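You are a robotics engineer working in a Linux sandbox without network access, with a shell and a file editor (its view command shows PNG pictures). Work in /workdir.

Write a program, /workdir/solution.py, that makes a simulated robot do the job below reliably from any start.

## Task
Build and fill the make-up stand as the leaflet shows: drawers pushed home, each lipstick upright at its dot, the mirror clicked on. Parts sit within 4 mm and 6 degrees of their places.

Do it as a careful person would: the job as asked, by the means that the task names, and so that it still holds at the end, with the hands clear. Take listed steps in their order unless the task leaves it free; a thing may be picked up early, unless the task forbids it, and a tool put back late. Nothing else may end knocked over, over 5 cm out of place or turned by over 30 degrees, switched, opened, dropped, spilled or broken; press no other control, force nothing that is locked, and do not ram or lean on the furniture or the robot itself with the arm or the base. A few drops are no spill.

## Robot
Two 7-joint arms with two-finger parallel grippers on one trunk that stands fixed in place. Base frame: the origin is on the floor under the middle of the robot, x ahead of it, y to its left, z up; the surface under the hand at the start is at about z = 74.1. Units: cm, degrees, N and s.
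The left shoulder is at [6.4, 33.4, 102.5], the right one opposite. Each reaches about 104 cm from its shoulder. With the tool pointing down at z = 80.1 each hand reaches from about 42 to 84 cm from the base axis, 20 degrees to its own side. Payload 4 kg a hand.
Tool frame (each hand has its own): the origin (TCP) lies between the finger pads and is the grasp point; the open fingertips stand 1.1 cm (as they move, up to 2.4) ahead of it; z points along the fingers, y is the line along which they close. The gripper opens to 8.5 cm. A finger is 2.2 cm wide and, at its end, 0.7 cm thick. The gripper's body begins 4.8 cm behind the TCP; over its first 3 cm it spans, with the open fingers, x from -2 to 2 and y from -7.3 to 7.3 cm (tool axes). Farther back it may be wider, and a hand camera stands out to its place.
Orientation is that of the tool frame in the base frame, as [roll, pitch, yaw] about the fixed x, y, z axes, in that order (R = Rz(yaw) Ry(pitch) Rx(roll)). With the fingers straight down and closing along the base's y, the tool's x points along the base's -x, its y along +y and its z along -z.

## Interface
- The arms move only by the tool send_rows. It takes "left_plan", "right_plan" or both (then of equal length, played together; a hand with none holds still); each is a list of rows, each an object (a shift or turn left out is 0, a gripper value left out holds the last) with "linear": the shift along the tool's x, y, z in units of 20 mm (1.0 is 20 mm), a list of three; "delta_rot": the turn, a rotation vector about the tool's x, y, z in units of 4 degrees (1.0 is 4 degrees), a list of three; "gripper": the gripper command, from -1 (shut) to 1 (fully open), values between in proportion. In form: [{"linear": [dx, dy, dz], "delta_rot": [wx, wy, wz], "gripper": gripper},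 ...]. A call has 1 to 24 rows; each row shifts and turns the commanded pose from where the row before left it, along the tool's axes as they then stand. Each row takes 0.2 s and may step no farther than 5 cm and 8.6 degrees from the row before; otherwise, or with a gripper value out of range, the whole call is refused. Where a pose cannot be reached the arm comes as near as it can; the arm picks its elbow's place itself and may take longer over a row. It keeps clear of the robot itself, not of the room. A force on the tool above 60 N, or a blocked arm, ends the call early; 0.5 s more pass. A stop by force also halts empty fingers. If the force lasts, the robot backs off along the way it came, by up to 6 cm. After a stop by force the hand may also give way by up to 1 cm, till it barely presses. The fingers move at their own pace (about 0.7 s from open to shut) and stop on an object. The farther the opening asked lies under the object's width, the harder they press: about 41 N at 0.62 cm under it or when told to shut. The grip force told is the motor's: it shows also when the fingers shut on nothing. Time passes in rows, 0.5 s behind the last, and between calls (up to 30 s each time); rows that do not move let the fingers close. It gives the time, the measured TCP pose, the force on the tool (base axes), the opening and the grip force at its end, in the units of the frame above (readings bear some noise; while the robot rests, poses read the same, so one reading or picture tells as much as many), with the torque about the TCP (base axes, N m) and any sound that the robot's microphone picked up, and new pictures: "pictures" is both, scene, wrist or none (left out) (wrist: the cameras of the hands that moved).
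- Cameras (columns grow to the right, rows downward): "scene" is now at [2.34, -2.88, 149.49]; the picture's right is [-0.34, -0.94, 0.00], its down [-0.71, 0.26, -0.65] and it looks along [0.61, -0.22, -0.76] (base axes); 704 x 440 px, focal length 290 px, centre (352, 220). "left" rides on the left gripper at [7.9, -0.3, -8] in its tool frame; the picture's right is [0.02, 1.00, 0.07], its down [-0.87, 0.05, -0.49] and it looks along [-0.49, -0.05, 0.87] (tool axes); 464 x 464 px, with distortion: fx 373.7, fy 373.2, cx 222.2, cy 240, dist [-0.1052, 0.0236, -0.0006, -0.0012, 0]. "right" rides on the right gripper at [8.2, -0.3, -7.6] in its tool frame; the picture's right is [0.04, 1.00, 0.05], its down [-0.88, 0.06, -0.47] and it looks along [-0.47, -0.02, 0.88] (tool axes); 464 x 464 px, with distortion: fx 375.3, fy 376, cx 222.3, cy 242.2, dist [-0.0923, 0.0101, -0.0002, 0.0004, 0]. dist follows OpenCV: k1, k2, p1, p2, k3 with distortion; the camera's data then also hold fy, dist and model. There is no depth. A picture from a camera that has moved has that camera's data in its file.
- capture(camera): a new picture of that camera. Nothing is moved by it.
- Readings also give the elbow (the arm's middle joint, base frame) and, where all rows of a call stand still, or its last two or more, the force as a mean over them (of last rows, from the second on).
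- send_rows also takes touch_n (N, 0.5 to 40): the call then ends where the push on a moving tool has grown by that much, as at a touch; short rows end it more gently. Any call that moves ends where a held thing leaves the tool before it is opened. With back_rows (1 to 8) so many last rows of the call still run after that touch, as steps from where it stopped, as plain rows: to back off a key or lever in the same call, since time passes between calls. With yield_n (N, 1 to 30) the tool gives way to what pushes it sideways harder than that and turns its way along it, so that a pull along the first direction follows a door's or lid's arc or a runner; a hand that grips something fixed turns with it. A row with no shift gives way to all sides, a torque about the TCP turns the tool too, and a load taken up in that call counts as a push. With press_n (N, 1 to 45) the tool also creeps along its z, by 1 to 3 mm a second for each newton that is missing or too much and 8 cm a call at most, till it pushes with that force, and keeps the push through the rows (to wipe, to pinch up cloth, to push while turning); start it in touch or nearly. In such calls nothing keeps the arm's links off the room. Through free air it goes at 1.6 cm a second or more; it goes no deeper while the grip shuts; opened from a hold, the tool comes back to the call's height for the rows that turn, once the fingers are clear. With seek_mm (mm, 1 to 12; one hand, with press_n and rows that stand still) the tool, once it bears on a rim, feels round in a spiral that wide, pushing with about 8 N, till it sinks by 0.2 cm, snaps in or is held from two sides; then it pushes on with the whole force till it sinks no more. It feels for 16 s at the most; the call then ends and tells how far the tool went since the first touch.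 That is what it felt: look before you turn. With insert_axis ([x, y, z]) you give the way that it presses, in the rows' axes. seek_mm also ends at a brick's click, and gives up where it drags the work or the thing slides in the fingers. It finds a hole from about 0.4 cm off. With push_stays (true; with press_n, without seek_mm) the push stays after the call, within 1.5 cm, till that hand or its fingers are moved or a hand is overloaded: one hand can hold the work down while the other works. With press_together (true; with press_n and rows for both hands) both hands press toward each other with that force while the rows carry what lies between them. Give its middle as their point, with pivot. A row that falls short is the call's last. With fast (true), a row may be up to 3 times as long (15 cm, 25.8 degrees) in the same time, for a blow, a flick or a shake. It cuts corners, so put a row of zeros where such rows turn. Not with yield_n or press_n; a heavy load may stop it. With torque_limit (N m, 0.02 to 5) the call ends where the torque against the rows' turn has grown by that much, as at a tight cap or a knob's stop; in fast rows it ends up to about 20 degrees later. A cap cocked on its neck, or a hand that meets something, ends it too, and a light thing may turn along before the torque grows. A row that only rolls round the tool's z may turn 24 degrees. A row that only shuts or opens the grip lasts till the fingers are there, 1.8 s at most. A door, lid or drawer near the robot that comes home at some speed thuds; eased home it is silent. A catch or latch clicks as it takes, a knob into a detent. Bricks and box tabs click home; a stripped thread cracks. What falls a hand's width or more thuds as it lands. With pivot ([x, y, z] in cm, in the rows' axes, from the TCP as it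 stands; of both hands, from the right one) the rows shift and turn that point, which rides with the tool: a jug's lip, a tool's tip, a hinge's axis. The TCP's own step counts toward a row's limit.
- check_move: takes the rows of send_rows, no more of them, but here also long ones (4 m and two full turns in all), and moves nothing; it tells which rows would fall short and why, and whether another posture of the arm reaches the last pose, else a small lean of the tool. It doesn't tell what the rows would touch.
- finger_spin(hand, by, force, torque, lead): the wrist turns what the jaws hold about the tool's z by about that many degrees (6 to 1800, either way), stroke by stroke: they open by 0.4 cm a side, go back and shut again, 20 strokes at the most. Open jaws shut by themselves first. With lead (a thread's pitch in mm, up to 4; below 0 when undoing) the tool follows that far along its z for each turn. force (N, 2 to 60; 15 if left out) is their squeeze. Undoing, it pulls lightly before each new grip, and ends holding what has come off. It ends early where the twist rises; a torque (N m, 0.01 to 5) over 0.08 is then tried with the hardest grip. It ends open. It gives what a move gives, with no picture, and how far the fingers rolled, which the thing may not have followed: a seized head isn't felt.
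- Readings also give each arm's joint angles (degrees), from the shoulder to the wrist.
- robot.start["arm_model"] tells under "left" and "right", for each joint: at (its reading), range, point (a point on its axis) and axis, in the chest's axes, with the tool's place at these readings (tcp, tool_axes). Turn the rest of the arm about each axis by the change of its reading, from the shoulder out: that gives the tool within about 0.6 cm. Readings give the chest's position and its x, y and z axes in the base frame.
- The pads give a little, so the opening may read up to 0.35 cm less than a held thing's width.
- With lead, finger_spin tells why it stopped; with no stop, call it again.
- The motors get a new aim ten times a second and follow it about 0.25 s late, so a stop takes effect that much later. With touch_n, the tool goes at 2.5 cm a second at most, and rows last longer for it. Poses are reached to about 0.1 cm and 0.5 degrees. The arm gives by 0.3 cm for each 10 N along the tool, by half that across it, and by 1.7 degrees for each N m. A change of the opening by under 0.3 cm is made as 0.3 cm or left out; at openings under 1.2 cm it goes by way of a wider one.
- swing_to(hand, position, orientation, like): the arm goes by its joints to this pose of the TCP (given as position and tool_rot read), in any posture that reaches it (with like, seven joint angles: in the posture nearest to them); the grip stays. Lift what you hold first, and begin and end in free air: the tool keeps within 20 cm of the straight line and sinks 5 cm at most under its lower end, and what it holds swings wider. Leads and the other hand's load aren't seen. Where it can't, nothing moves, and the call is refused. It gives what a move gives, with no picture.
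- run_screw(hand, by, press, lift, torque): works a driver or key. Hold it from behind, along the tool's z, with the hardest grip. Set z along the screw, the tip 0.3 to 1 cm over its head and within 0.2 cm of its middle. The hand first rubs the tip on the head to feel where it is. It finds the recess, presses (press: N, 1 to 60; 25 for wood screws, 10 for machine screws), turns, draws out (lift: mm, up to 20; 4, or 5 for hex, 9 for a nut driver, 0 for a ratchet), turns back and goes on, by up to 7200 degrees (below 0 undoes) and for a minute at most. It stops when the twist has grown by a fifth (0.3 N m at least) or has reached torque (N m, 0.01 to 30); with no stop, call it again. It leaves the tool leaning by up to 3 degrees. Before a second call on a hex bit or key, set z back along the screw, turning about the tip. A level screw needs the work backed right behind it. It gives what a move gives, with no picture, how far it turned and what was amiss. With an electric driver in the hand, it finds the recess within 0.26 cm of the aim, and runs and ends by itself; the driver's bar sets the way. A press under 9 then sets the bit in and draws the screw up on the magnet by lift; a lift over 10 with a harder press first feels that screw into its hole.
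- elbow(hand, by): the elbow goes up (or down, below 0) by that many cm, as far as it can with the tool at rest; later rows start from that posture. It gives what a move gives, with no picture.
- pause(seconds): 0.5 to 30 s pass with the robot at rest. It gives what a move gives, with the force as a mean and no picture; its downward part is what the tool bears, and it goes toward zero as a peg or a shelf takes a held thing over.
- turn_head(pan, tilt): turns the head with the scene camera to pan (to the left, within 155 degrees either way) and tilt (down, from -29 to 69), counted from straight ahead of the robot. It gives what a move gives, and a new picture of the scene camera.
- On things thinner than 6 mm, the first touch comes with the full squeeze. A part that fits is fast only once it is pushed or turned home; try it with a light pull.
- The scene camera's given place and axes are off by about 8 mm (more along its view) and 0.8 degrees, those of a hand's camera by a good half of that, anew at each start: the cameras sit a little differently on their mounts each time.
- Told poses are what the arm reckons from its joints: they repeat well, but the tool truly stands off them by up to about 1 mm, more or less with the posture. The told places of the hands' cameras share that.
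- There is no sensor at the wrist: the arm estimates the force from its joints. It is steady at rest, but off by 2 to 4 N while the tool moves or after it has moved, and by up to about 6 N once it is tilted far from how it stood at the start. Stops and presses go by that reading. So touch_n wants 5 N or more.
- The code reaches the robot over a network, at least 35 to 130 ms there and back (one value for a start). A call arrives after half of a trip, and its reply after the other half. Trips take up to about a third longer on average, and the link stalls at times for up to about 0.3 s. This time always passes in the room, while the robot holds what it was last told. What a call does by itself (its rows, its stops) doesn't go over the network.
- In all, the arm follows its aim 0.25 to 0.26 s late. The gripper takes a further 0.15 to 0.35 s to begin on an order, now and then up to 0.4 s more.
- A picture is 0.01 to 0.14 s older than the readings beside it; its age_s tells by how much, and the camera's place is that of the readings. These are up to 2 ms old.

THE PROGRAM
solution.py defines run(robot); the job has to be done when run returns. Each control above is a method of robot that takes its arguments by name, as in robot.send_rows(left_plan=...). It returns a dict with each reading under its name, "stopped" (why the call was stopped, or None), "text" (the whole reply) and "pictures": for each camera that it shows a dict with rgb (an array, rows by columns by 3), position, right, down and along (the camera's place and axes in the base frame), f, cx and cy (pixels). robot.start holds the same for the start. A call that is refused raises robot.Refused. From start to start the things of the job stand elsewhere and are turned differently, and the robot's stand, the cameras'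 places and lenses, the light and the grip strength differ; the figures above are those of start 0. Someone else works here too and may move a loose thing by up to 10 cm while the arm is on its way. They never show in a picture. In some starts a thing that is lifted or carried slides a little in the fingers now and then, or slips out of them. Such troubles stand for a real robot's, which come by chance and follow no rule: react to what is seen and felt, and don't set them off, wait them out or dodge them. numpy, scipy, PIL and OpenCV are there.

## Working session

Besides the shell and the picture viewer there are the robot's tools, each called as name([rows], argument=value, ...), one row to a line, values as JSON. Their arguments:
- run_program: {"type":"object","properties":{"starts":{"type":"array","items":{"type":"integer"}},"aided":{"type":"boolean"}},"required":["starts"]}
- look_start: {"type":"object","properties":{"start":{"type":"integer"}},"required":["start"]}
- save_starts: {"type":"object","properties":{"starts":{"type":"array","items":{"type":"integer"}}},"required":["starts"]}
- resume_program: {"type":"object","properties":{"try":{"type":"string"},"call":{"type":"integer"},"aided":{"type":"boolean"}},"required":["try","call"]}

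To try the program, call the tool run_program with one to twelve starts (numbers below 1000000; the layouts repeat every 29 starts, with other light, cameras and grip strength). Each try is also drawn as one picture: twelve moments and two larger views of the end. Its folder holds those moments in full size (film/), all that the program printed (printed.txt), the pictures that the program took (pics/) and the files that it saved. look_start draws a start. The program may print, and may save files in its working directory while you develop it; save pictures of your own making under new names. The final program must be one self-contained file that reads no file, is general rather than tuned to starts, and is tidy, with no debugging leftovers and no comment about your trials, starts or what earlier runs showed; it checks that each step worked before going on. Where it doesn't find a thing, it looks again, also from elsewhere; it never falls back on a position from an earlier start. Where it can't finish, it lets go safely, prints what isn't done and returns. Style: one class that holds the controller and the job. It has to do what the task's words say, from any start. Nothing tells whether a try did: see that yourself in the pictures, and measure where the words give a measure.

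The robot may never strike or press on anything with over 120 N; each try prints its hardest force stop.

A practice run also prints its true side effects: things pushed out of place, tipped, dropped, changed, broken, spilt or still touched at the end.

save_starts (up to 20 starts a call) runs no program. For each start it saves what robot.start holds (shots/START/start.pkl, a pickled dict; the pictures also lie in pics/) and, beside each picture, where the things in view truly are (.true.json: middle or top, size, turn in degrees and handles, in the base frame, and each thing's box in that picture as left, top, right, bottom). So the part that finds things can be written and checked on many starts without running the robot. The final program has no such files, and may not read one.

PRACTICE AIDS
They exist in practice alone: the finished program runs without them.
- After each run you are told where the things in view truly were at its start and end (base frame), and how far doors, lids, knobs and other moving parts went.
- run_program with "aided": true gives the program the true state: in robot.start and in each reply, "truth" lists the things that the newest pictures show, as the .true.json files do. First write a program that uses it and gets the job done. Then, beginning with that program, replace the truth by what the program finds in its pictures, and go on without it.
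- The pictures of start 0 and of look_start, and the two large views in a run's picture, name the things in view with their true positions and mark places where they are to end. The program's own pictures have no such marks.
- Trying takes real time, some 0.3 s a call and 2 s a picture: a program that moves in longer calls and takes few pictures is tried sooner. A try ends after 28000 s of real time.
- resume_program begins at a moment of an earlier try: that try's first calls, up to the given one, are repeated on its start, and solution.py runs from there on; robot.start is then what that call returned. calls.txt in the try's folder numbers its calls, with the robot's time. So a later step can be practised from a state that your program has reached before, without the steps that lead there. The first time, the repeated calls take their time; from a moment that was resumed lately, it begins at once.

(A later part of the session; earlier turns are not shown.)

```bash
cd /workdir && cat src/f_move.py src/g_see.py
```

```text
# ---------------------------------------------------------------- the controller and the job

ATTEMPTS = 4  # at each step
WIDE_OPEN = 8.5
STAND_OFF = 7.  # from how far back the hand closes in on a part
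IN_STAND = np.array([.15, .15, .15, 2, 2, 2])  # how far a pose may be off: three shifts and three turns
ARM_ERROR = np.array([.06, .06, .06, .1, .1, .1])
HANDOVER = 22.  # what passing a part from hand to hand costs, against strained joints and tight gaps
DRAWN_OUT, ON_LEDGE = 14.4, 13.2  # how far from home a drawer is clear of the base, and over it but clear of the deck
RELEASES = (3., 5.)  # how far from home a drawer may be let go
FOUND = .43  # edge support times colour match from which a thing counts as seen
SURE = .5  # edge support from which a measurement counts
GAZES = np.array([turn(Z, bearing) @ turn(X, -90 - dip) @ turn(Z, roll)  # ways for a camera to face
                  for bearing in range(0, 360, 20) for dip in (25, 40, 57, 75) for roll in range(0, 360, 30)])


class StandBuilder:
    def __init__(self, robot):
        self.robot, self.state = robot, robot.start
        self.troubles = RuntimeError, LookupError, ValueError, robot.Refused
        self.aims = {hand: self.tool(hand) for hand in SIDES}
        self.mounts = {hand: Record(pose=pose(), told=inverse(self.tool(hand)) @ told_camera(robot.start['pictures'][hand]))
                       for hand in SIDES}
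        self.parks = {hand: shift(44, 44 * side, 108) @ FINGERS_DOWN for hand, side in SIDES.items()}
        self.kinds = all_kinds()
        self.scale, self.height = 1., 74.  # of the kit and of the table; both are measured in the survey
        self.things = []  # all that has been found
        self.stand = []  # the parts that sit in their places
        self.holders = np.zeros((0, 3))  # points on the dark rack, block and plate that the parts come in
        self.places = []
        self.pushes = []  # the poses of the shut fingers on a drawer's knob
        self.table = self.margins = None  # maps of the table top, and of how far each cell lies within its usable part
        self.awkward = []  # hands, each with a pose that it could not get to
        self.lost = []  # things that have to be found again
        self.heard, self.dots_read = '', False
        self.base = self.way = self.plan = None

    # ------------------------------------------------------------ moving

    def tool(self, hand):
        axes = Rotation.from_euler('xyz', self.state[hand + '_tool_rot'], degrees=True).as_matrix()
        return pose(self.state[hand + '_position'], axes)

    def opening(self, hand):
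        return self.state[hand + '_opening']

    def held(self, hand):
        return [item for item in self.things if item.hand == hand]

    def where(self, item):
        return self.tool(item.hand) @ item.pose if item.hand else item.pose

    def play(self, paths, opening=None, **options):
        """Leads hands through lists of poses; tells whether they were stopped as the options ask."""
        count, plans = max(map(len, paths.values())), {}
        grip = {} if opening is None else {'gripper': float(np.clip(2 * opening / WIDE_OPEN - 1, -1, 1))}
        for hand, path in paths.items():
            path = [self.aims[hand]] + path + path[-1:] * (count - len(path))
            plans[hand + '_plan'], self.aims[hand] = rows_through(path, **grip), path[-1]
        for first in range(0, count, 24):
            self.state = self.robot.send_rows(**{key: rows[first:first + 24] for key, rows in plans.items()}, **options)
            self.heard += str(self.state.get('heard', ''))
            if self.state['stopped']:
                break
        log_play(self, paths, opening, options)  #D
        for hand in paths:
            distance, angle = apart(self.aims[hand], self.tool(hand))
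            if self.state['stopped'] or 'press_n' in options or distance > .6 or angle > 2.5:
                self.aims[hand] = self.tool(hand)
        if self.state['stopped'] and (not options or 'left the tool' in self.state['stopped']):
            raise RuntimeError(self.state['stopped'].split(';')[0])
        return bool(self.state['stopped'])

    def move(self, hand, goal, step=2., **options):
        """A short straight move that ends at rest."""
        start = self.aims[hand]
        change = difference(start, goal)
        count = int(max(norm(change[:3]), norm(change[3:]) / 2) / step) + 1
        return self.play({hand: [nudged(start, change * (i + 1) / count) for i in range(count)] + [goal]}, **options)

    def set_opening(self, hand, opening):
        self.play({hand: [self.aims[hand]] * 2}, opening)

    def obstacles(self, without=()):
        """Points on all that stands on the table; a panel in the rack leans aside for a finger, so it counts as thinner."""
        clouds = [self.holders]
        for item in excluding(self.things, without):
            give = .25 * (item.name in ('upright', 'back panel')) * len(excluding([item], self.stand))
            clouds += [] if item.hand else [apply(item.pose, item.shape.skin - item.shape.normals * [give, give, 0])]
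        return np.vstack(clouds)

    def hand_points(self, hand):
        """Points on a hand and on what it holds."""
        return np.vstack([apply(self.tool(hand), hand_shape(round(self.opening(hand), 1), True).skin)]
                         + [apply(self.where(item), item.shape.skin) for item in self.held(hand)])

    def clearance(self, body, frames, points, enough):
        """The least distance of a shape, at any of the poses, from the points and from the table."""
        centres = np.array([apply(frame, body.centre) for frame in frames])
        reach = body.radius + enough
        points = points[((points > centres.min(0) - reach) & (points < centres.max(0) + reach)).all(1)]
        return min(min(gap_to(body, frame, points, enough), apply(frame, body.corners)[..., 2].min() - self.height)
                   for frame in frames)

    def room(self, hand, tool, points, enough=3.):
        """The clearance of a hand as it is now, with what it holds, at a tool pose."""
        load = [(hand_shape(round(self.opening(hand), 1)), tool)] + [(item.shape, tool @ item.pose) for item in self.held(hand)]
        return min(self.clearance(body, [frame], points, enough) for body, frame in load)

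    def arm_gap(self, hand, tools):
        """How near an arm and its load come to the other arm and its load, at any of the tool poses."""
        def balls(side, poses):
            loads = [np.c_[apply(tool @ item.pose, spread_out(item.shape.corners.reshape(-1, 3), 10)), np.ones(10)]
                     for item in self.held(side) for tool in poses]
            return np.vstack([arm_balls(side, poses)] + loads)

        return ball_gap(balls(hand, tools), balls(OTHER[hand], [self.tool(OTHER[hand])]))

    def strain(self, hand, tools, spare=2.):
        """A cost for each tool pose: for joints near their limits and for spinning the wrist; infinite out of reach."""
        margin = ease(hand, tools)
        spin = abs(posture(hand, tools)[:, 6] - self.state[hand + '_joint angles'][6])
        wrists = tools[:, :3, 3] - WRIST_TO_TCP * tools[:, :3, 2]
        costs = .02 * np.maximum(28 - margin, 0) ** 2 + .02 * spin
        costs += sum(40 * np.exp(-norm((tools - tool) * [2, 2, 2, .1], axis=(1, 2)) ** 2) for side, tool in self.awkward if side == hand)
        return np.where((margin > spare) & (wrists[:, 0] > 18), costs, np.inf)

    def plan_travel(self, hand, goal):
        """The lowest way to a pose that keeps clear of everything on the table."""
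        start, points = self.aims[hand], self.obstacles()
        if self.held(OTHER[hand]):
            points = np.vstack([points, self.hand_points(OTHER[hand])])
        ends = [(end[:3, 3], self.room(hand, end, points)) for end in (start, goal)]
        best = np.inf, None
        for back, rise, lean in itertools.product((0, 9), (0, 3, 6, 10, 15, 21, 28), (0, 25)):
            first, last = (drawn_in(hand, end @ shift(z=-back)) if back else end for end in (start, goal))
            level = max(first[2, 3], last[2, 3]) + rise
            stops = [shift(z=min(level, max(end[2, 3], self.height + 38)) - end[2, 3]) @ end for end in (first, last)]
            stops = [drawn_in(hand, pose(stop[:3, 3], (turn(Y, -lean) @ stop)[:3, :3])) for stop in stops]
            path = route(hand, [start, first, *stops, last, goal], self.state[hand + '_joint angles'][6])
            squeeze = max(min([2.5] + [free - .4 + .1 * norm(tool[:3, 3] - end) for end, free in ends])
                          - self.room(hand, tool, points)
                          for one, two in zip([start] + path, path) for tool in (nudged(one, difference(one, two) / 2), two))
            fault = 20 * max(squeeze, 0) + max(-ease(hand, path).min(), 0)
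            if self.held(OTHER[hand]):
                fault += max(min(self.arm_gap(hand, [start, goal]), 0) - self.arm_gap(hand, path), 0)
            if fault < best[0]:
                best = fault, path
            if best[0] <= 2 + back:
                break
        log('travel fault', hand, best[0], 'ease', ease(hand, best[1]).min(), posture(hand, best[1])[ease(hand, best[1]).argmin()].round(), ease(hand, best[1]).argmin(), len(best[1]), start, goal) if best[0] else None  #D
        if best[0] > 30 or ends[1][1] < .1:
            raise RuntimeError('there is no free way for the arm')
        return best[1]

    def can_follow(self, hand, path):
        """Whether an arm is bent the usual way and can follow a path from there."""
        joints = self.state[hand + '_joint angles']
        rows = rows_through([self.aims[hand]] + path[::-1 - len(path) // 24][::-1])
        return joints[1] > -15 and joints[5] > 0 and 'fall short' not in self.robot.check_move(**{hand + '_plan': rows})['text']

    def travel(self, hand, goal, later=()):
        """Moves through free air; the other arm makes way for this and for the poses that come later."""
        self.awkward.append((hand, goal))  # until the hand is there
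        path = self.plan_travel(hand, goal)
        if not self.held(OTHER[hand]) and self.arm_gap(hand, path + list(later)) < 5:
            self.park(OTHER[hand])
        if not self.can_follow(hand, path):
            log('TANGLED', hand, np.array(self.state[hand + '_joint angles']), goal)  #D
            for side in (hand,) if self.held(OTHER[hand]) else (OTHER[hand], hand):
                self.park(side)
            path = self.plan_travel(hand, goal)
            if not self.can_follow(hand, path):
                raise RuntimeError(f'the {hand} arm cannot get there')
        self.play({hand: path})
        distance, angle = apart(self.tool(hand), goal)
        if distance > .8 or angle > 2.5:
            raise RuntimeError(f'the {hand} arm did not arrive')
        self.awkward.pop()
        if distance > .25:
            self.aims[hand] = self.tool(hand)
        if norm(shoulder(hand) + arm_links(hand, goal[None])[0] - self.state[hand + '_elbow']) > 11:
            self.state = self.robot.elbow(hand=hand, by=20)

    def park(self, hand):
        """Takes an arm out of the way and into its usual posture."""
        goal = self.parks[hand]
        if apart(self.tool(hand), goal)[0] > 2:
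            self.play({hand: self.plan_travel(hand, goal)})
        usual = posture(hand, [goal])[0]
        for _ in range(15):
            if abs(usual - self.state[hand + '_joint angles']).max() > 60:
                log('SWING', hand, np.array(self.state[hand + '_joint angles']))  #D
                with contextlib.suppress(self.robot.Refused):
                    self.state = self.robot.swing_to(hand=hand, position=goal[:3, 3].tolist(), orientation=[180, 0, 0],
                                                     like=usual.tolist())
                    self.aims[hand] = self.tool(hand)

    # ------------------------------------------------------------ looking

    def picture(self, hand):
        shot, mount = self.robot.capture(camera=hand)['pictures'][hand], self.mounts[hand]
        tools = {hand: told_camera(shot) @ inverse(mount.told), OTHER[hand]: self.tool(OTHER[hand])}
        return make_view(hand, shot, mount, tools, [thing('hand', hand_shape(self.opening(side)), pose(), side) for side in tools])

    def viewpoint(self, hand, points, distance, dislike):
        """The best tool pose from which to see the points, and its cost; dislike rates the lines of sight."""
        target, camera = points.mean(0), self.mounts[hand].told @ self.mounts[hand].pose
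        obstacles, other = self.obstacles(), OTHER[hand]
        blockers = [(item.shape, self.where(item), -.1) for item in self.things]
        blockers.append((hand_shape(round(self.opening(other), 1)), self.tool(other), .3))
        tools = np.vstack([pose(target) @ GAZES @ shift(z=-distance - more) @ turn(X, -7) @ inverse(camera) for more in (0, 7, 16)])
        towards = apply(inverse(self.aims[hand] @ camera @ turn(X, 7)), target)
        if angle_between(towards, Z) < 14 and norm(towards) > distance - 5:
            tools = np.vstack([tools, self.aims[hand][None]])
        eyes = (tools @ camera)[:, :3, 3]
        costs = self.strain(hand, tools, 10) + dislike(unit(target - eyes)) + .5 * abs(norm(target - eyes, axis=1) - distance)
        costs += 4 * (norm(tools[:, :3, 3] - self.aims[hand][:3, 3], axis=1) > .1)
        best = np.inf, None
        for index in np.argsort(costs):
            if costs[index] >= best[0]:
                break
            if self.arm_gap(hand, [tools[index]]) > 6:
                cost = costs[index] + 25 * (1 - unhidden(eyes[index], points, blockers).mean())
                if cost < best[0] and self.clearance(hand_shape(WIDE_OPEN), [tools[index]], obstacles, 4) > 3.9:
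                    best = cost, tools[index]
        return best

    def look_at(self, points, distance, dislike, hands=SIDES):
        """A picture of the points by the free hand that sees them best, as a list of one view or none."""
        for _ in range(4):
            options = [(*self.viewpoint(hand, points, distance, dislike), hand) for hand in hands if not self.held(hand)]
            cost, tool, hand = min(options, key=lambda option: option[0])
            log('look_at', hand, cost)  #D
            if tool is None:
                break
            with contextlib.suppress(RuntimeError):
                if sum(apart(tool, self.aims[hand])) > .1:
                    self.travel(hand, tool)
                if self.opening(hand) < 8:
                    self.set_opening(hand, WIDE_OPEN)
                return [self.picture(hand)]
        return []

    def look_round(self, place, distance, count, hands=SIDES):
        """Pictures of a place from several sides."""
        views = []

        def dislike(rays):
            return 20 * abs(rays[:, 2] + .85) + sum(30 * np.maximum(rays @ view.told[:3, 2] - .5, 0) for view in views)

        for _ in range(count):
            views += self.look_at(np.array([place]), distance, dislike, hands)
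        return views

    def sweep(self, skew=0):
        """Pictures of the whole table from above, by both hands at once."""
        columns = [((8, 0), (-52, -4)), ((28, 10), (-34, -3)), ((44, 20), (-12, 0))]
        views = []
        for x, lean, row in ((66, 36, columns), (51, 17, columns[::-1])):
            for column in row:
                goals = {hand: shift(x, y, self.height + 38) @ turn(X, roll) @ turn(Z, -skew * SIDES[hand])
                         @ turn(Y, -lean) @ FINGERS_DOWN for hand, (y, roll) in zip(SIDES, column)}
                views += self.look_from(goals, WIDE_OPEN)
        return views

    def look_from(self, goals, opening):
        """Takes the free hands, high above the table, to their goals, and a picture with each."""
        paths, goals = {}, {hand: goal for hand, goal in goals.items() if not self.held(hand)}
        for hand, goal in goals.items():
            above = drawn_in(hand, shift(z=goal[2, 3] - self.aims[hand][2, 3]) @ self.aims[hand])
            paths[hand] = route(hand, [self.aims[hand], above, goal], self.state[hand + '_joint angles'][6])
        self.play(paths, opening)
        return [self.picture(hand) for hand in goals]

    # ------------------------------------------------------------ finding

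    def resize(self, factor):
        self.scale *= factor
        for name, kind in self.kinds.items():
            rescale(kind.shape, 1 if name == 'leaflet' else factor)

    def spread(self, item, spread):
        """The spread of a thing's pose, without the turn that a round thing doesn't show."""
        return np.array(spread, float) * [1, 1, 1, 1, 1, self.kinds[item.name].symmetry != ROUND]

    def overlaps(self, item, others):
        points = apply(item.pose, item.shape.skin - .15 * item.shape.normals)
        return any((distance_to(other.shape, apply(inverse(self.where(other)), points)) < -.1).mean() > .08 for other in others
                   if norm(self.where(other)[:3, 3] - item.pose[:3, 3]) < item.shape.radius + other.shape.radius)

    def likeliest(self, name, views, others, stances, near=None, height_doubt=.15, tilt_doubt=.5):
        """The best match in the views for a kind of thing that is none of the others, with its score."""
        kind, area = self.kinds[name], self.table
        if near is not None:
            area = area * (norm(GRID_ORIGIN + CELL * np.stack(np.indices(GRID_CELLS), -1) - near[:2], axis=2) < 18)
        layer = layer_maker(views, others, self.height, self.table)

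        def offers(stance, sunk):
            period = 360 / kind.symmetry if stance[2, 2] > .99 else 360
            for score, frame in proposals(marks_of(kind.shape, stance, sunk), period, layer, area if area.any() else self.table):
                item = thing(name, kind.shape, shift(z=self.height) @ frame @ stance)
                item.sunk = sunk
                yield score, item

        best = -1., None
        ranked = heapq.merge(*itertools.starmap(offers, stances), key=lambda offer: -offer[0])
        for rank, (_, item) in enumerate(itertools.islice(ranked, 20)):
            upward = abs(item.pose[2, :3])
            shifts = (.25 + .05 * (kind.shape.high - kind.shape.low)) * (1 - upward) + height_doubt * upward
            spread = self.spread(item, np.r_[shifts, tilt_doubt * (1 - upward) + 3 * upward])
            if tilt_doubt > 2:
                fit(item, views, spread, others)
            elif kind.shape.radius < 5.5:
                adjust(sightings(views, [item], others), [(item, spread * [1, 1, 1, 1, 1, 4], item.pose)], (3, 2))
            result = fit(item, views, spread, others, wide=kind.shape.radius >= 5.5)
            score = result.support * result.amount / (result.amount + 8) * colour_match(item, views, others)
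            if score > best[0] and not self.overlaps(item, others):
                best = score, item
            if best[0] > FOUND + .1 and rank >= (6 if kind.symmetry == 1 else 1):
                break
        log('likeliest', name, best[0], rank, best[1] and best[1].pose[:3, 3])  #D
        return best

    def find(self, name, views, near=None, stances=None, enough=FOUND, **options):
        """Finds a thing that isn't known yet. Where the views don't show it, more are taken and added to them."""
        kind = self.kinds[name]
        for attempt in range(6):
            score, item = self.likeliest(name, views, self.things, stances or [(kind.stance, kind.sunk)],
                                         near if attempt < 3 else None, **options)
            if score > enough - .01 * attempt:
                self.things.append(item)
                return item
            place = near if near is not None and attempt == 0 else item and apply(item.pose, item.shape.centre)
            if attempt in (2, 4) or place is None:
                for hand in SIDES:
                    self.park(hand)
                views += self.sweep(30 * (3 - attempt))
            else:
                views += self.look_round(place, 22 + kind.shape.radius, 2)
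        raise LookupError(f'the {name} is nowhere to be seen')

    def calibrate_on_fingers(self, hand, views):
        """Finds how a camera sits on its hand from where it shows the fingers."""
        mount, trials = self.mounts[hand], []
        for offset in (-.7, 0, .7):
            mount.pose = shift(y=offset)
            search(finger_sightings(views), mount, [.4, .3, .5, .1, .1, .4],
                   lambda seen: -leverage(seen, camera_of(seen.view, seen.subject)))
            fingers = finger_sightings(views)
            adjust(fingers, [(mount, np.full(6, .5), pose())])
            trials.append((support(fingers)[0], mount.pose))
        mount.pose = max(trials, key=lambda trial: trial[0])[1]

    def calibrate(self, views, parts):
        """Fits the cameras' mounts, the kit's scale and the table's height to parts that stand on the table."""
        def scale_and_height(seen):
            outward = ((seen.world - seen.subject.pose[:3, 3]) * seen.gain).sum(1)
            return np.c_[.03 * outward, seen.gain[:, 2]] * (seen.subject.hand is None)

        for tolerance in (5, 4, 3, 2, 1.5, 1, .8, .8):
            for part in parts:
                part.pose = levelled(part.pose, self.height)
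            free = [(mount, np.full(6, .5), pose()) for mount in self.mounts.values()]
            free += [(view.error, .6 * ARM_ERROR, pose()) for view in views]
            free += [(part, np.array([1, 1, 0, 0, 0, 5.]), part.pose) for part in parts]
            step, _ = adjust(sightings(views, parts, self.things) + finger_sightings(views[:6]), free, (tolerance,),
                             scale_and_height, 2)
            self.resize(1 + .03 * step[-2])
            self.height += step[-1]
        log('calibrated', self.scale * 26.4, self.height, *[difference(pose(), m.pose) for m in self.mounts.values()], support(sightings(views, parts, self.things))[0], support(finger_sightings(views[:6]))[0])  #D

    def survey(self):
        """Calibrates the hand cameras and finds all parts and what stands in their way."""
        views = self.look_from({hand: shift(58, y, self.height + 38) @ turn(Y, -30) @ FINGERS_DOWN
                                for hand, y in zip(SIDES, (16, -30))}, 2.5) + self.sweep()
        for hand, mount in self.mounts.items():
            own = [view for view in views if view.name == hand]
            self.calibrate_on_fingers(hand, own[:2])
            mount.table = table_colour(own, self.height)
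        self.resize(.96 / self.scale)
        self.things = []
        self.table = table_area(views, self.height)
        large = ('base', 'deck', 'drawer', 'drawer')
        self.height = np.median([self.find(name, views, enough=.3, height_doubt=.8).pose[2, 3] for name in large])
        self.calibrate(views, self.things)
        self.things = []
        self.base, *_ = parts = [self.find(name, views) for name in large]
        self.find('leaflet', views)
        for hand, side in SIDES.items():
            self.parks[hand][1, 3] = side * max(44, side * self.base.pose[1, 3] + 42)
        for hand in SIDES:
            self.park(OTHER[hand])
            views += self.look_round(self.base.pose[:3, 3], 34, 3, [hand])
        self.calibrate(views, parts)
        rack = self.find('upright', views).pose[:3, 3] + 4 * Z
        for name in ('back panel', 'upright', 'upright'):
            self.find(name, views, rack)
        for shade in SHADES:
            self.find(shade + ' lipstick', views)
        brushes = [self.find(name, views) for name in CUPS for _ in CUPS[name]]
        self.find('post', views, np.mean([part.pose[:3, 3] for part in brushes], axis=0) + 5 * Z)
        self.find('mirror', views)
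        layer = layer_maker(views, self.things, self.height, self.table)
        dark = cv2.morphologyEx(np.uint8(np.maximum(layer('dark', .4), layer('dark', 2.6)) > .55), cv2.MORPH_OPEN, np.ones((4, 4)))
        cells = GRID_ORIGIN + 2 * CELL * np.argwhere(dark[::2, ::2])
        cells = cells[KDTree([item.pose[:2, 3] for item in self.things if self.kinds[item.name].stance[2, 3]]).query(cells)[0] < 6]
        self.holders = np.vstack([np.c_[cells, np.full(len(cells), self.height + z)] for z in (.9, 2.6)])
        points = self.obstacles()
        feet = np.int32(cells_of(points[points[:, 2] < self.height + 2])).T[:, ::-1].copy()
        outside = CELL * cv2.distanceTransform(cv2.fillConvexPoly(0 * dark + 1, cv2.convexHull(feet), 0), cv2.DIST_L2, 3)
        bare = cv2.morphologyEx(np.uint8(layer('table', 0) > .42), cv2.MORPH_CLOSE, np.ones((3, 3)))
        self.margins = CELL * cv2.distanceTransform((outside < 1.5) | bare & (outside < 11), cv2.DIST_L2, 3)
        self.table = (outside < 3) | self.table & (outside < 25)
        log_survey(self, views)  #D
```

```bash
cd /workdir && cat src/h_hold.py src/i_plan.py src/j_put.py
```

```text
    # ------------------------------------------------------------ measuring

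    def measure(self, views, items, spreads, riders=()):
        """Fits things to close views, as the first view's arm reckons, and returns the support of each.
        The riders are fixed to the last thing, and help to place it if it is the base."""
        carrier = items[-1]
        seats = [inverse(carrier.pose) @ rider.pose for rider in riders]

        def edges_of(item):
            for rider, seat in zip(riders, seats):
                rider.pose = carrier.pose @ seat
            helpers = sightings(views, riders if item is self.base else (), self.things)
            return sightings(views, [item], self.things) + [riding(seen, item) for seen in helpers]

        free = [(item, self.spread(item, spread), item.pose) for item, spread in zip(items, spreads)]
        for item, spread, _ in free:
            search(edges_of(item), item, spread, lambda seen: leverage(seen, placed(seen.subject, seen.view)))
        errors = [(view.error, ARM_ERROR, pose()) for view in views[1:]]
        for tolerances in ((3, 2, 1.5), (1.2, 1, .8, .8)):
            adjust(sum(map(edges_of, items), []), free + errors, tolerances)
        shares = [support(edges_of(item))[0] for item in items]
        log('measure', *[w for (i, _, p), s in zip(free, shares) for w in (i.name, s, difference(p, i.pose))], *[difference(pose(), v.error.pose) for v in views[1:]])  #D
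        log_fit(self, items[0].name.split()[0], views, items)  #D
        return shares

    def best_guess(self, views, item, guesses, spread):
        """Puts a thing at the guess that the views bear out best; the first has the benefit of the doubt."""
        trials, others = [], excluding(self.things, [item])
        for guess in guesses:
            item.pose = guess
            if not trials or not self.overlaps(item, others):
                result = fit(item, views, self.spread(item, spread), others)
                trials.append((result.support * result.amount / (result.amount + 8) + .04 * (not trials), item.pose))
        item.pose = max(trials, key=lambda trial: trial[0])[1]

    def landmark(self):
        """The part by which the whole stand is placed: the deck once it is on, else the base."""
        return [part for part in self.stand if part.name in ('base', 'deck')][-1]

    def measure_at_stand(self, views, items, spreads, doubt=1):
        """Measures things together with the stand, and returns the support of each."""
        landmark, before = self.landmark(), [part.pose for part in self.stand + items]
        riders, spread = excluding(self.stand, items + [landmark]), [.2 * doubt, .2 * doubt, .05, .1, .1, .8 * doubt]
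        *shares, share = self.measure(views, items + [landmark], spreads + [spread], riders)
        if share < SURE:
            for part, frame in zip(self.stand + items, before):
                part.pose = frame
            raise RuntimeError('the stand is not where it was')
        return shares

    def shift_stand(self, change):
        for part in self.stand:
            part.pose = change @ part.pose

    def both_views(self, hand, part, up_to=(99, 99, 99)):
        """A picture of a part, up to these limits, by the hand that works on it, and one from the side by the other hand."""
        tool = self.tool(hand)
        points = apply(self.where(part), spread_out(part.shape.skin[(part.shape.skin < up_to).all(1)], 60))
        own_ray = unit(points.mean(0) - (tool @ self.mounts[hand].told)[:3, 3])

        def dislike(rays):
            return 14 * (1 - abs(rays @ tool[:3, 1])) + 20 * (rays @ own_ray) ** 2

        views = [self.picture(hand)] + self.look_at(points, 20 + part.shape.radius, dislike, [OTHER[hand]])
        if not self.held(hand) and support(sightings(views, [part], self.things))[1] < 4 * part.shape.radius:
            log('SECOND LOOK', support(sightings(views, [part], self.things))[1])  #D
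            views += self.look_at(points, 20 + part.shape.radius, lambda rays: 0, [hand])
        return views

    # ------------------------------------------------------------ planning grips

    def size_grips(self):
        """Gives each grip its tool pose in the part's frame, and keeps those in which only the pads touch the part."""
        for kind in self.kinds.values():
            sized = []
            for grip in kind.grips:
                width = grip.width * self.scale
                frame = pose(grip.point * self.scale) @ grip.axes @ shift(z=grip.reach - fingertip(width))
                points = apply(inverse(frame), kind.shape.skin)
                beyond = (abs(points[:, 1]) > width / 2 + .06) | (points[:, 2] < -4.2)
                if gap_to(hand_shape(round(width, 1)), pose(), points[beyond], 1) > .25:
                    sized.append(Record(**{**vars(grip), 'width': width, 'frame': frame}))
            kind.grips = sized
        for grip in PUSHES:
            frame = pose(grip.point * self.scale) @ grip.axes @ shift(z=1 - fingertip(0))
            for _ in range(6):
                frame = shift(y=gap_to(hand_shape(0.), frame, self.kinds['drawer'].shape.skin, 9)) @ frame
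            self.pushes.append(Record(frame=frame, cost=grip.cost + .002 * grip.lean ** 2))

    def hold_costs(self, hand, tools):
        tilts = np.degrees(np.arccos(np.clip(-tools[:, 2, 2], -1, 1)))
        near = (tilts < 72) & (norm(tools[:, :3, 3] - WRIST_TO_TCP * tools[:, :3, 2] - shoulder(hand), axis=1) < UPPER_ARM + FOREARM)
        costs = np.full(len(tools), np.inf)
        if near.any():
            costs[near] = self.strain(hand, tools[near]) + .002 * tilts[near] ** 2
        return costs

    def holds(self, part, hand, places, grip):
        """The ways for a hand to reach a part with one grip at any of the places, the cheapest first."""
        turns = self.kinds[part.name].turns
        poses = (np.array(places)[:, None] @ turns).reshape(-1, 4, 4)
        costs = self.hold_costs(hand, poses @ grip.frame) + grip.cost / 2
        return [Record(hand=hand, grip=grip, pose=poses[i], place=i // len(turns), turned=turns[i % len(turns)], cost=costs[i])
                for i in np.argsort(costs) if costs[i] < np.inf]

    def fit_hand(self, part, frame, grip, points, rises=(0, 2.5, 5)):
        """What it costs to have the hand on a part at a pose, and the opening to come and go with."""
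        tool = frame @ grip.frame
        shut = self.clearance(hand_shape(round(grip.width, 1)), [shift(z=rise) @ tool for rise in rises], points, 1.5)
        best = -1., None
        for play in (1.2, .7, .35, .17) if shut > .08 else ():
            opening = round(min(grip.width + 2 * play, WIDE_OPEN), 1)
            body, way_in = hand_shape(opening), [tool @ shift(z=-back) for back in (0, 1.5, 3.5, STAND_OFF)]
            around = self.clearance(body, way_in, points, 1.5)
            own = self.clearance(body, way_in, apply(frame, part.shape.skin), play)
            best = max(best, (min(around, shut, 1.3 * own), opening))
            if around > play:
                break
        return (2.5 / best[0] - 1.6 if best[0] > .08 else np.inf), best[1]

    def best_hold(self, part, holds, points, limit=np.inf, extra=lambda hold: 0.):
        """The cheapest of the holds for which there is room, if it costs less than the limit."""
        best = None
        for hold in holds:
            if hold.cost >= limit:
                break
            hold.cost += extra(hold)
            if hold.cost < limit:
                squeeze, hold.opening = self.fit_hand(part, hold.pose, hold.grip, points)
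                hold.cost += squeeze
            if hold.cost < limit:
                best, limit = hold, hold.cost
        return best

    def plan_carry(self, part, places, extra=lambda hold: 0., limit=np.inf):
        """The best way for one hand to take a part to one of the places, or None; extra adds to the cost of the last hold."""
        points, best = self.obstacles([part]), None
        pairs = [(self.holds(part, hand, [part.pose], grip), self.holds(part, hand, places, grip))
                 for hand in SIDES for grip in self.kinds[part.name].grips]
        for takes, puts in sorted(filter(all, pairs), key=lambda pair: pair[0][0].cost + pair[1][0].cost):
            take = self.best_hold(part, takes, points, limit - puts[0].cost)
            put = take and self.best_hold(part, puts, points, limit - take.cost, extra)
            if put:
                limit = take.cost + put.cost
                best = Record(part=part, take=take, put=put, meeting=None, cost=limit, failures=0)
        log_plan(best, part)  #D
        return best

    def plan_handover(self, part, places, extra=lambda hold: 0., limit=np.inf):
        """The best way to take a part with one hand and put it in one of the places with the other, or None."""
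        kind, points, best = self.kinds[part.name], self.obstacles([part]), None
        takes, puts = ([hold for hand in SIDES for grip in kind.grips
                        for hold in [self.best_hold(part, self.holds(part, hand, poses, grip), points, limit - HANDOVER, more)]
                        if hold] for poses, more in (([part.pose], lambda hold: 0.), (places, extra)))
        pairs = [(take, put) for take in takes for put in puts if take.hand != put.hand]
        for take, put in sorted(pairs, key=lambda pair: pair[0].cost + pair[1].cost):
            cost = take.cost + put.cost + HANDOVER
            for turned in kind.turns[::max(kind.symmetry // 4, 1)] if cost + 6 < limit else ():
                meeting = self.plan_meeting(part, take, put, turned, points)
                if meeting and cost + meeting.cost < limit:
                    limit = cost + meeting.cost
                    best = Record(part=part, take=take, put=put, meeting=meeting, cost=limit, failures=0)
        log_plan(best, part)  #D
        return best

    def plan_meeting(self, part, take, put, turned, points):
        """Where in the air two hands can both hold a part, as the hold of the second; None if they are in each other's way."""
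        frames = {take.hand: take.grip.frame, put.hand: turned @ put.grip.frame}
        left, right = (apply(frames[hand], [(0, 0, 1), (0, 0, -6), (0, 0, -16)]) for hand in SIDES)
        if (norm(left - right, axis=1) < [2.4, 5.5, 11.5]).any():
            return None
        giver = np.vstack([apply(frames[take.hand], hand_shape(round(take.grip.width + play, 1), True).skin) for play in (0, 1.2)])
        opening = round(min(put.grip.width + 1.4, WIDE_OPEN), 1)
        gap = min(gap_to(hand_shape(opening), frames[put.hand] @ shift(z=-back), giver, 2.5) for back in (0, 3, STAND_OFF))
        if gap < .8:
            return None
        level = aligning(left[2] - right[2], Y)
        ahead = apply(level, (left + right)[0] - (left + right)[2])
        level = turn(Y, heading([-ahead[2], ahead[0]])) @ level @ pose(-(left + right)[0] / 2)
        choices = np.array(list(itertools.product((56, 48, 64), (0, -14, 14), (20, 28, 36), (0, -25, 25), (0, -25, -50), (0, -30, 30))))
        poses = np.array([shift(x, y, self.height + z) @ turn(Z, yaw) @ turn(Y, pitch) @ turn(X, roll)
                          for x, y, z, roll, pitch, yaw in choices]) @ level
        costs = sum(self.strain(hand, poses @ frames[hand], 12) for hand in SIDES) + abs(choices - choices[0]) @ [0, .1, .3, .03, .03, .03]
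        for index in np.argsort(costs)[:np.isfinite(costs).sum()]:
            bodies = [(part.shape, poses[index])] + [(hand_shape(WIDE_OPEN), poses[index] @ frames[hand]) for hand in SIDES]
            if all(self.clearance(body, [frame], points, 4) > 3.9 for body, frame in bodies):
                return Record(hand=put.hand, grip=put.grip, offered=poses[index], turned=turned, opening=opening,
                              cost=costs[index] / 2 + 8 / gap - 3.2)
        return None

    # ------------------------------------------------------------ taking and putting

    def approach(self, part, hold):
        """Brings a hand before a part and takes a close look; tells whether the part lies about as the hold supposes."""
        hand, before = hold.hand, part.pose
        goal, upward = self.where(part) @ hold.turned @ hold.grip.frame, abs(self.where(part)[2, :3])
        self.set_opening(hand, hold.opening)
        self.travel(hand, goal @ shift(z=-STAND_OFF), [goal, shift(z=8) @ goal])
        spread = np.r_[.25, .25, .25, 2, 2, 2] if part.hand else np.r_[.2 - .16 * upward, .3 + 2 * upward]
        views = [self.picture(hand)]
        if part.name == 'post' and not part.hand and upward[2] > .9:  # from afar, it doesn't show how it is turned
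            self.best_guess(views, part, [before @ turn(Z, wrapped(angle, 90)) for angle in range(0, 90, 9)], spread)
        elif not part.sunk and not excluding([part], self.loose()):  # shifted along its own edges, it looks much the same
            shifts = [before @ pose(axis * way) for axis in np.eye(3)[upward < .1] for way in np.arange(-10.5, 11)]
            self.best_guess(views, part, [before] + shifts, spread)
        if self.measure(views, [part], [spread])[0] < SURE - .1 * (self.kinds[part.name].symmetry > 2):
            part.pose = before
            raise RuntimeError(f'the {part.name} is not where it was')
        distance, angle = apart(before, part.pose)
        return distance < .8 and angle < 8

    def grasp(self, part, hold):
        """Closes a hand on the part that it has approached."""
        hand, frame = hold.hand, hold.grip.frame
        part.pose = part.pose @ hold.turned
        goal = self.where(part) @ frame
        lead = self.steer(hand, goal @ shift(z=-4.2), 2 * Z, (hold.opening - hold.grip.width) / 7)
        if self.move(hand, goal @ lead, touch_n=9) and apart(self.tool(hand), goal)[0] > .5:
            self.move(hand, goal @ shift(z=-STAND_OFF))
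            raise RuntimeError(f'the fingers met something on their way to the {part.name}')
        self.set_opening(hand, 0)
        if abs(self.opening(hand) + .1 - hold.grip.width) > .35 or self.opening(hand) < .06:
            self.let_go(hand, hold.opening)
            raise RuntimeError(f'the fingers did not close on the {part.name}')
        sliding = difference(frame, inverse(self.where(part)) @ self.tool(hand)) * [1, 0, 1, 0, 1, 0]
        part.pose, part.hand, part.grip = inverse(nudged(frame, sliding)), hand, hold.grip

    def fetch(self, plan):
        """Gets a part into the hand that is to put it down."""
        part, hand = plan.part, plan.take.hand
        if not part.hand:
            self.grasp(part, plan.take)
            self.move(hand, shift(z=part.sunk + 3) @ self.aims[hand], step=.8)
            part.sunk = 0.
            self.check_held(part)
        if part.hand != plan.put.hand:
            self.travel(hand, plan.meeting.offered @ inverse(part.pose))
            self.measure(self.both_views(hand, part), [part], [self.in_hand_spread(part)])
            self.approach(part, plan.meeting)
            self.grasp(part, plan.meeting)
            self.let_go(hand, plan.take.grip.width + 1.2)
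            self.park(hand)
            self.check_held(part)

    def check_held(self, part):
        if self.opening(part.hand) < .06:
            raise RuntimeError(f'the {part.name} has slipped out of the fingers')

    def let_go(self, hand, opening):
        self.set_opening(hand, opening)
        for part in self.held(hand):
            part.pose, part.hand = self.where(part), None
        self.move(hand, self.aims[hand] @ shift(z=-STAND_OFF), step=1.2)

    def steer(self, hand, goal, tip, tolerance=.05):
        """Moves to a pose and takes out the arm's lag until a point on the tool is in place; returns the aim's lead."""
        lead = pose()
        for _ in range(4):
            self.move(hand, goal @ lead, step=.7)
            miss = difference(self.tool(hand), goal)
            if norm((apply(goal, tip) - apply(self.tool(hand), tip)) * [1, 1, .5]) < tolerance and norm(miss[3:]) < 7 * tolerance:
                break
            lead = nudged(lead, .7 * miss)
        return lead

    def lower(self, part, end, depth, force=14):
        """Lowers a held part into a seat of that depth; returns how far it stops short."""
        hand, goal = part.hand, end @ inverse(part.pose)
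        lead = self.steer(hand, shift(z=depth + .3) @ goal, part.pose[:3, 3])
        self.move(hand, shift(z=-.06) @ goal @ lead, step=.22, touch_n=force)
        return self.where(part)[2, 3] - end[2, 3]

    def in_hand_spread(self, part, doubt=1):
        """How far a part may have slid and turned between the pads."""
        closing = part.grip.closing
        return np.r_[.06 + .35 * doubt * (1 - closing), .6 + 3 * doubt * closing]

    def sight(self, part, doubt):
        """Measures a held part against the stand, and the mirror also against its post; tells whether it was made out."""
        self.check_held(part)
        items, spreads, before = [part], [self.in_hand_spread(part, doubt)], part.pose
        if part.name == 'mirror':
            items, spreads = items + [part.place.host.part], spreads + [[.08, .08, .05, 1, 1, 1.5]]
        seen = self.measure_at_stand(self.both_views(part.hand, part, (99, 99, 3.5)), items, spreads)[0] > SURE
        part.pose = part.pose if seen else before
        return seen

    def insert(self, part, put):
        """Lowers a held part into its seat in the stand."""
        hand, depth = part.hand, self.kinds[part.name].depth * self.scale
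        goal = seat_of(part.place) @ put.turned @ inverse(part.pose)
        hover = pose((depth + 1.8) * Z + .9 * (part.name == 'back panel') * self.base.pose[:3, 1])
        self.travel(hand, hover @ goal, [goal, goal @ shift(z=-STAND_OFF)])
        for doubt in (1, 2, 3, 2):
            if self.sight(part, doubt):
                end = seat_of(part.place) @ put.turned
                if self.lower(part, end, depth) > .3:
                    self.play({hand: [self.aims[hand]] * 2}, press_n=12, seek_mm=4, insert_axis=(-goal[2, :3]).tolist())
                self.check_held(part)
                short = self.where(part)[2, 3] - end[2, 3]
                log('short', part.name, short)  #D
                if short < .3 and (depth > TAB * self.scale or not self.sight(part, 1) or self.seated(part)):
                    return
                self.move(hand, shift(z=depth + 1.8 - short) @ self.aims[hand], step=.8)
                self.aims[hand] = self.tool(hand)
        raise RuntimeError(f'the {part.name} does not go in')

    def clicked(self):
        return 'snap' in self.heard or 'click' in self.heard

    def click_on(self, mirror):
        """Presses the held mirror down on its pin, harder and harder, until it is heard to click."""
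        hand, start = mirror.hand, self.aims[mirror.hand]
        for _ in range(8):
            if not self.clicked() and self.state[hand + '_wrist_force'][2] < 40:
                self.move(hand, shift(z=-.3) @ self.aims[hand], step=.15)
        log('press', difference(seat_of(mirror.place), self.where(mirror)), self.state[hand + '_wrist_force'], self.heard)  #D
        self.move(hand, shift(z=self.tool(hand)[2, 3] - start[2, 3] + 3 * (not self.clicked())) @ start, step=.4)
        if not self.clicked():
            raise RuntimeError('the mirror does not click')

    def slide_in(self, drawer, put):
        """Rests the rear of a held drawer on the base and leads it into its bay, as far as the hand has room."""
        hand, last = drawer.hand, RELEASES[put.place]

        def tool_at(out, rise):
            return seat_of(drawer.place) @ shift(0, -out * self.scale, rise) @ inverse(drawer.pose)

        self.travel(hand, tool_at(DRAWN_OUT, .7), [tool_at(last, 0)])
        for doubt in (1, 2, 3, 2):
            if not self.sight(drawer, doubt):
                continue
            self.move(hand, tool_at(ON_LEDGE, .6), step=.5, touch_n=7)
            lead = self.steer(hand, tool_at(ON_LEDGE, .06), apply(drawer.pose, drawer.shape.high[1] * Y), .08)
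            self.move(hand, tool_at(last, .1) @ lead, step=.5, touch_n=7)
            self.check_held(drawer)
            log('slid', difference(seat_of(drawer.place), self.where(drawer)))  #D
            if apart(self.tool(hand), tool_at(last, .1))[0] < 1:
                return
            self.move(hand, tool_at(ON_LEDGE, .1) @ lead, step=.5, touch_n=12)
            self.move(hand, tool_at(DRAWN_OUT, .7), step=.5, touch_n=12)
        raise RuntimeError('the drawer does not go in')

    def plan_push(self, drawer):
        """The hand and the pose of its shut fingers, in the drawer's frame, with which to push on the knob."""
        points, options = self.obstacles([drawer]), []
        ends = np.array([seat_of(drawer.place), drawer.pose @ shift(y=-1.5), drawer.pose @ shift(0, -1.5, 4)])
        for push in self.pushes:
            free = self.clearance(hand_shape(0.), ends @ push.frame, points, 1.5)
            options += [(2 * self.strain(hand, ends @ push.frame).max() + push.cost + 2.5 / free, hand, push.frame)
                        for hand in SIDES if free > .25]
        cost, hand, frame = min(options, key=lambda option: option[0], default=(np.inf, None, None))
        if cost == np.inf:
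            raise RuntimeError('no hand reaches the knob')
        return hand, frame

    def push_home(self, drawer):
        """Pushes on a drawer's knob with shut fingers until the drawer meets the back panel."""
        def poise(*later):
            self.set_opening(hand, 0)
            self.travel(hand, drawer.pose @ shift(0, -1.5, 4) @ frame, later)

        hand, frame = self.plan_push(drawer)
        poise(seat_of(drawer.place) @ frame)
        self.look_over(drawer, hand)
        poise()
        if not self.move(hand, drawer.pose @ shift(y=-1.2) @ frame, touch_n=9):
            home = seat_of(drawer.place)
            self.move(hand, home @ shift(y=.12) @ frame, step=.35, touch_n=7)
            drawer.pose = home @ shift(y=min(difference(home, self.tool(hand) @ inverse(frame))[1], 0))
            self.move(hand, drawer.pose @ shift(y=-1.5) @ frame, step=.7)
        self.move(hand, shift(z=6) @ self.aims[hand])
        self.look_over(drawer, hand)
        if not self.seated(drawer):
            raise RuntimeError('the drawer is not home')

    def look_over(self, part, hand):
        """Measures a part that has been let go in the stand."""
        views = self.both_views(hand, part, (99, -5 if part.name == 'drawer' else 99, 99))
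        if self.measure_at_stand(views, [part], [IN_STAND])[0] < SURE:
            raise RuntimeError(f'the {part.name} is not in its place')
        log('PLACED', part.name, self.misplacement(part))  #D

    def misplacement(self, part):
        """The step from where a part's middle belongs to where it is."""
        seat, middle = seat_of(part.place), pose(part.shape.centre)
        nearest = min(self.where(part) @ self.kinds[part.name].turns, key=lambda frame: apart(frame, seat)[1])
        return self.spread(part, difference(seat @ middle, nearest @ middle))

    def seated(self, part):
        step = self.misplacement(part)
        return norm(np.r_[step[:2], max(step[2], 0)]) < .36 and step[2] > -.6 and norm(step[3:]) < 5
```

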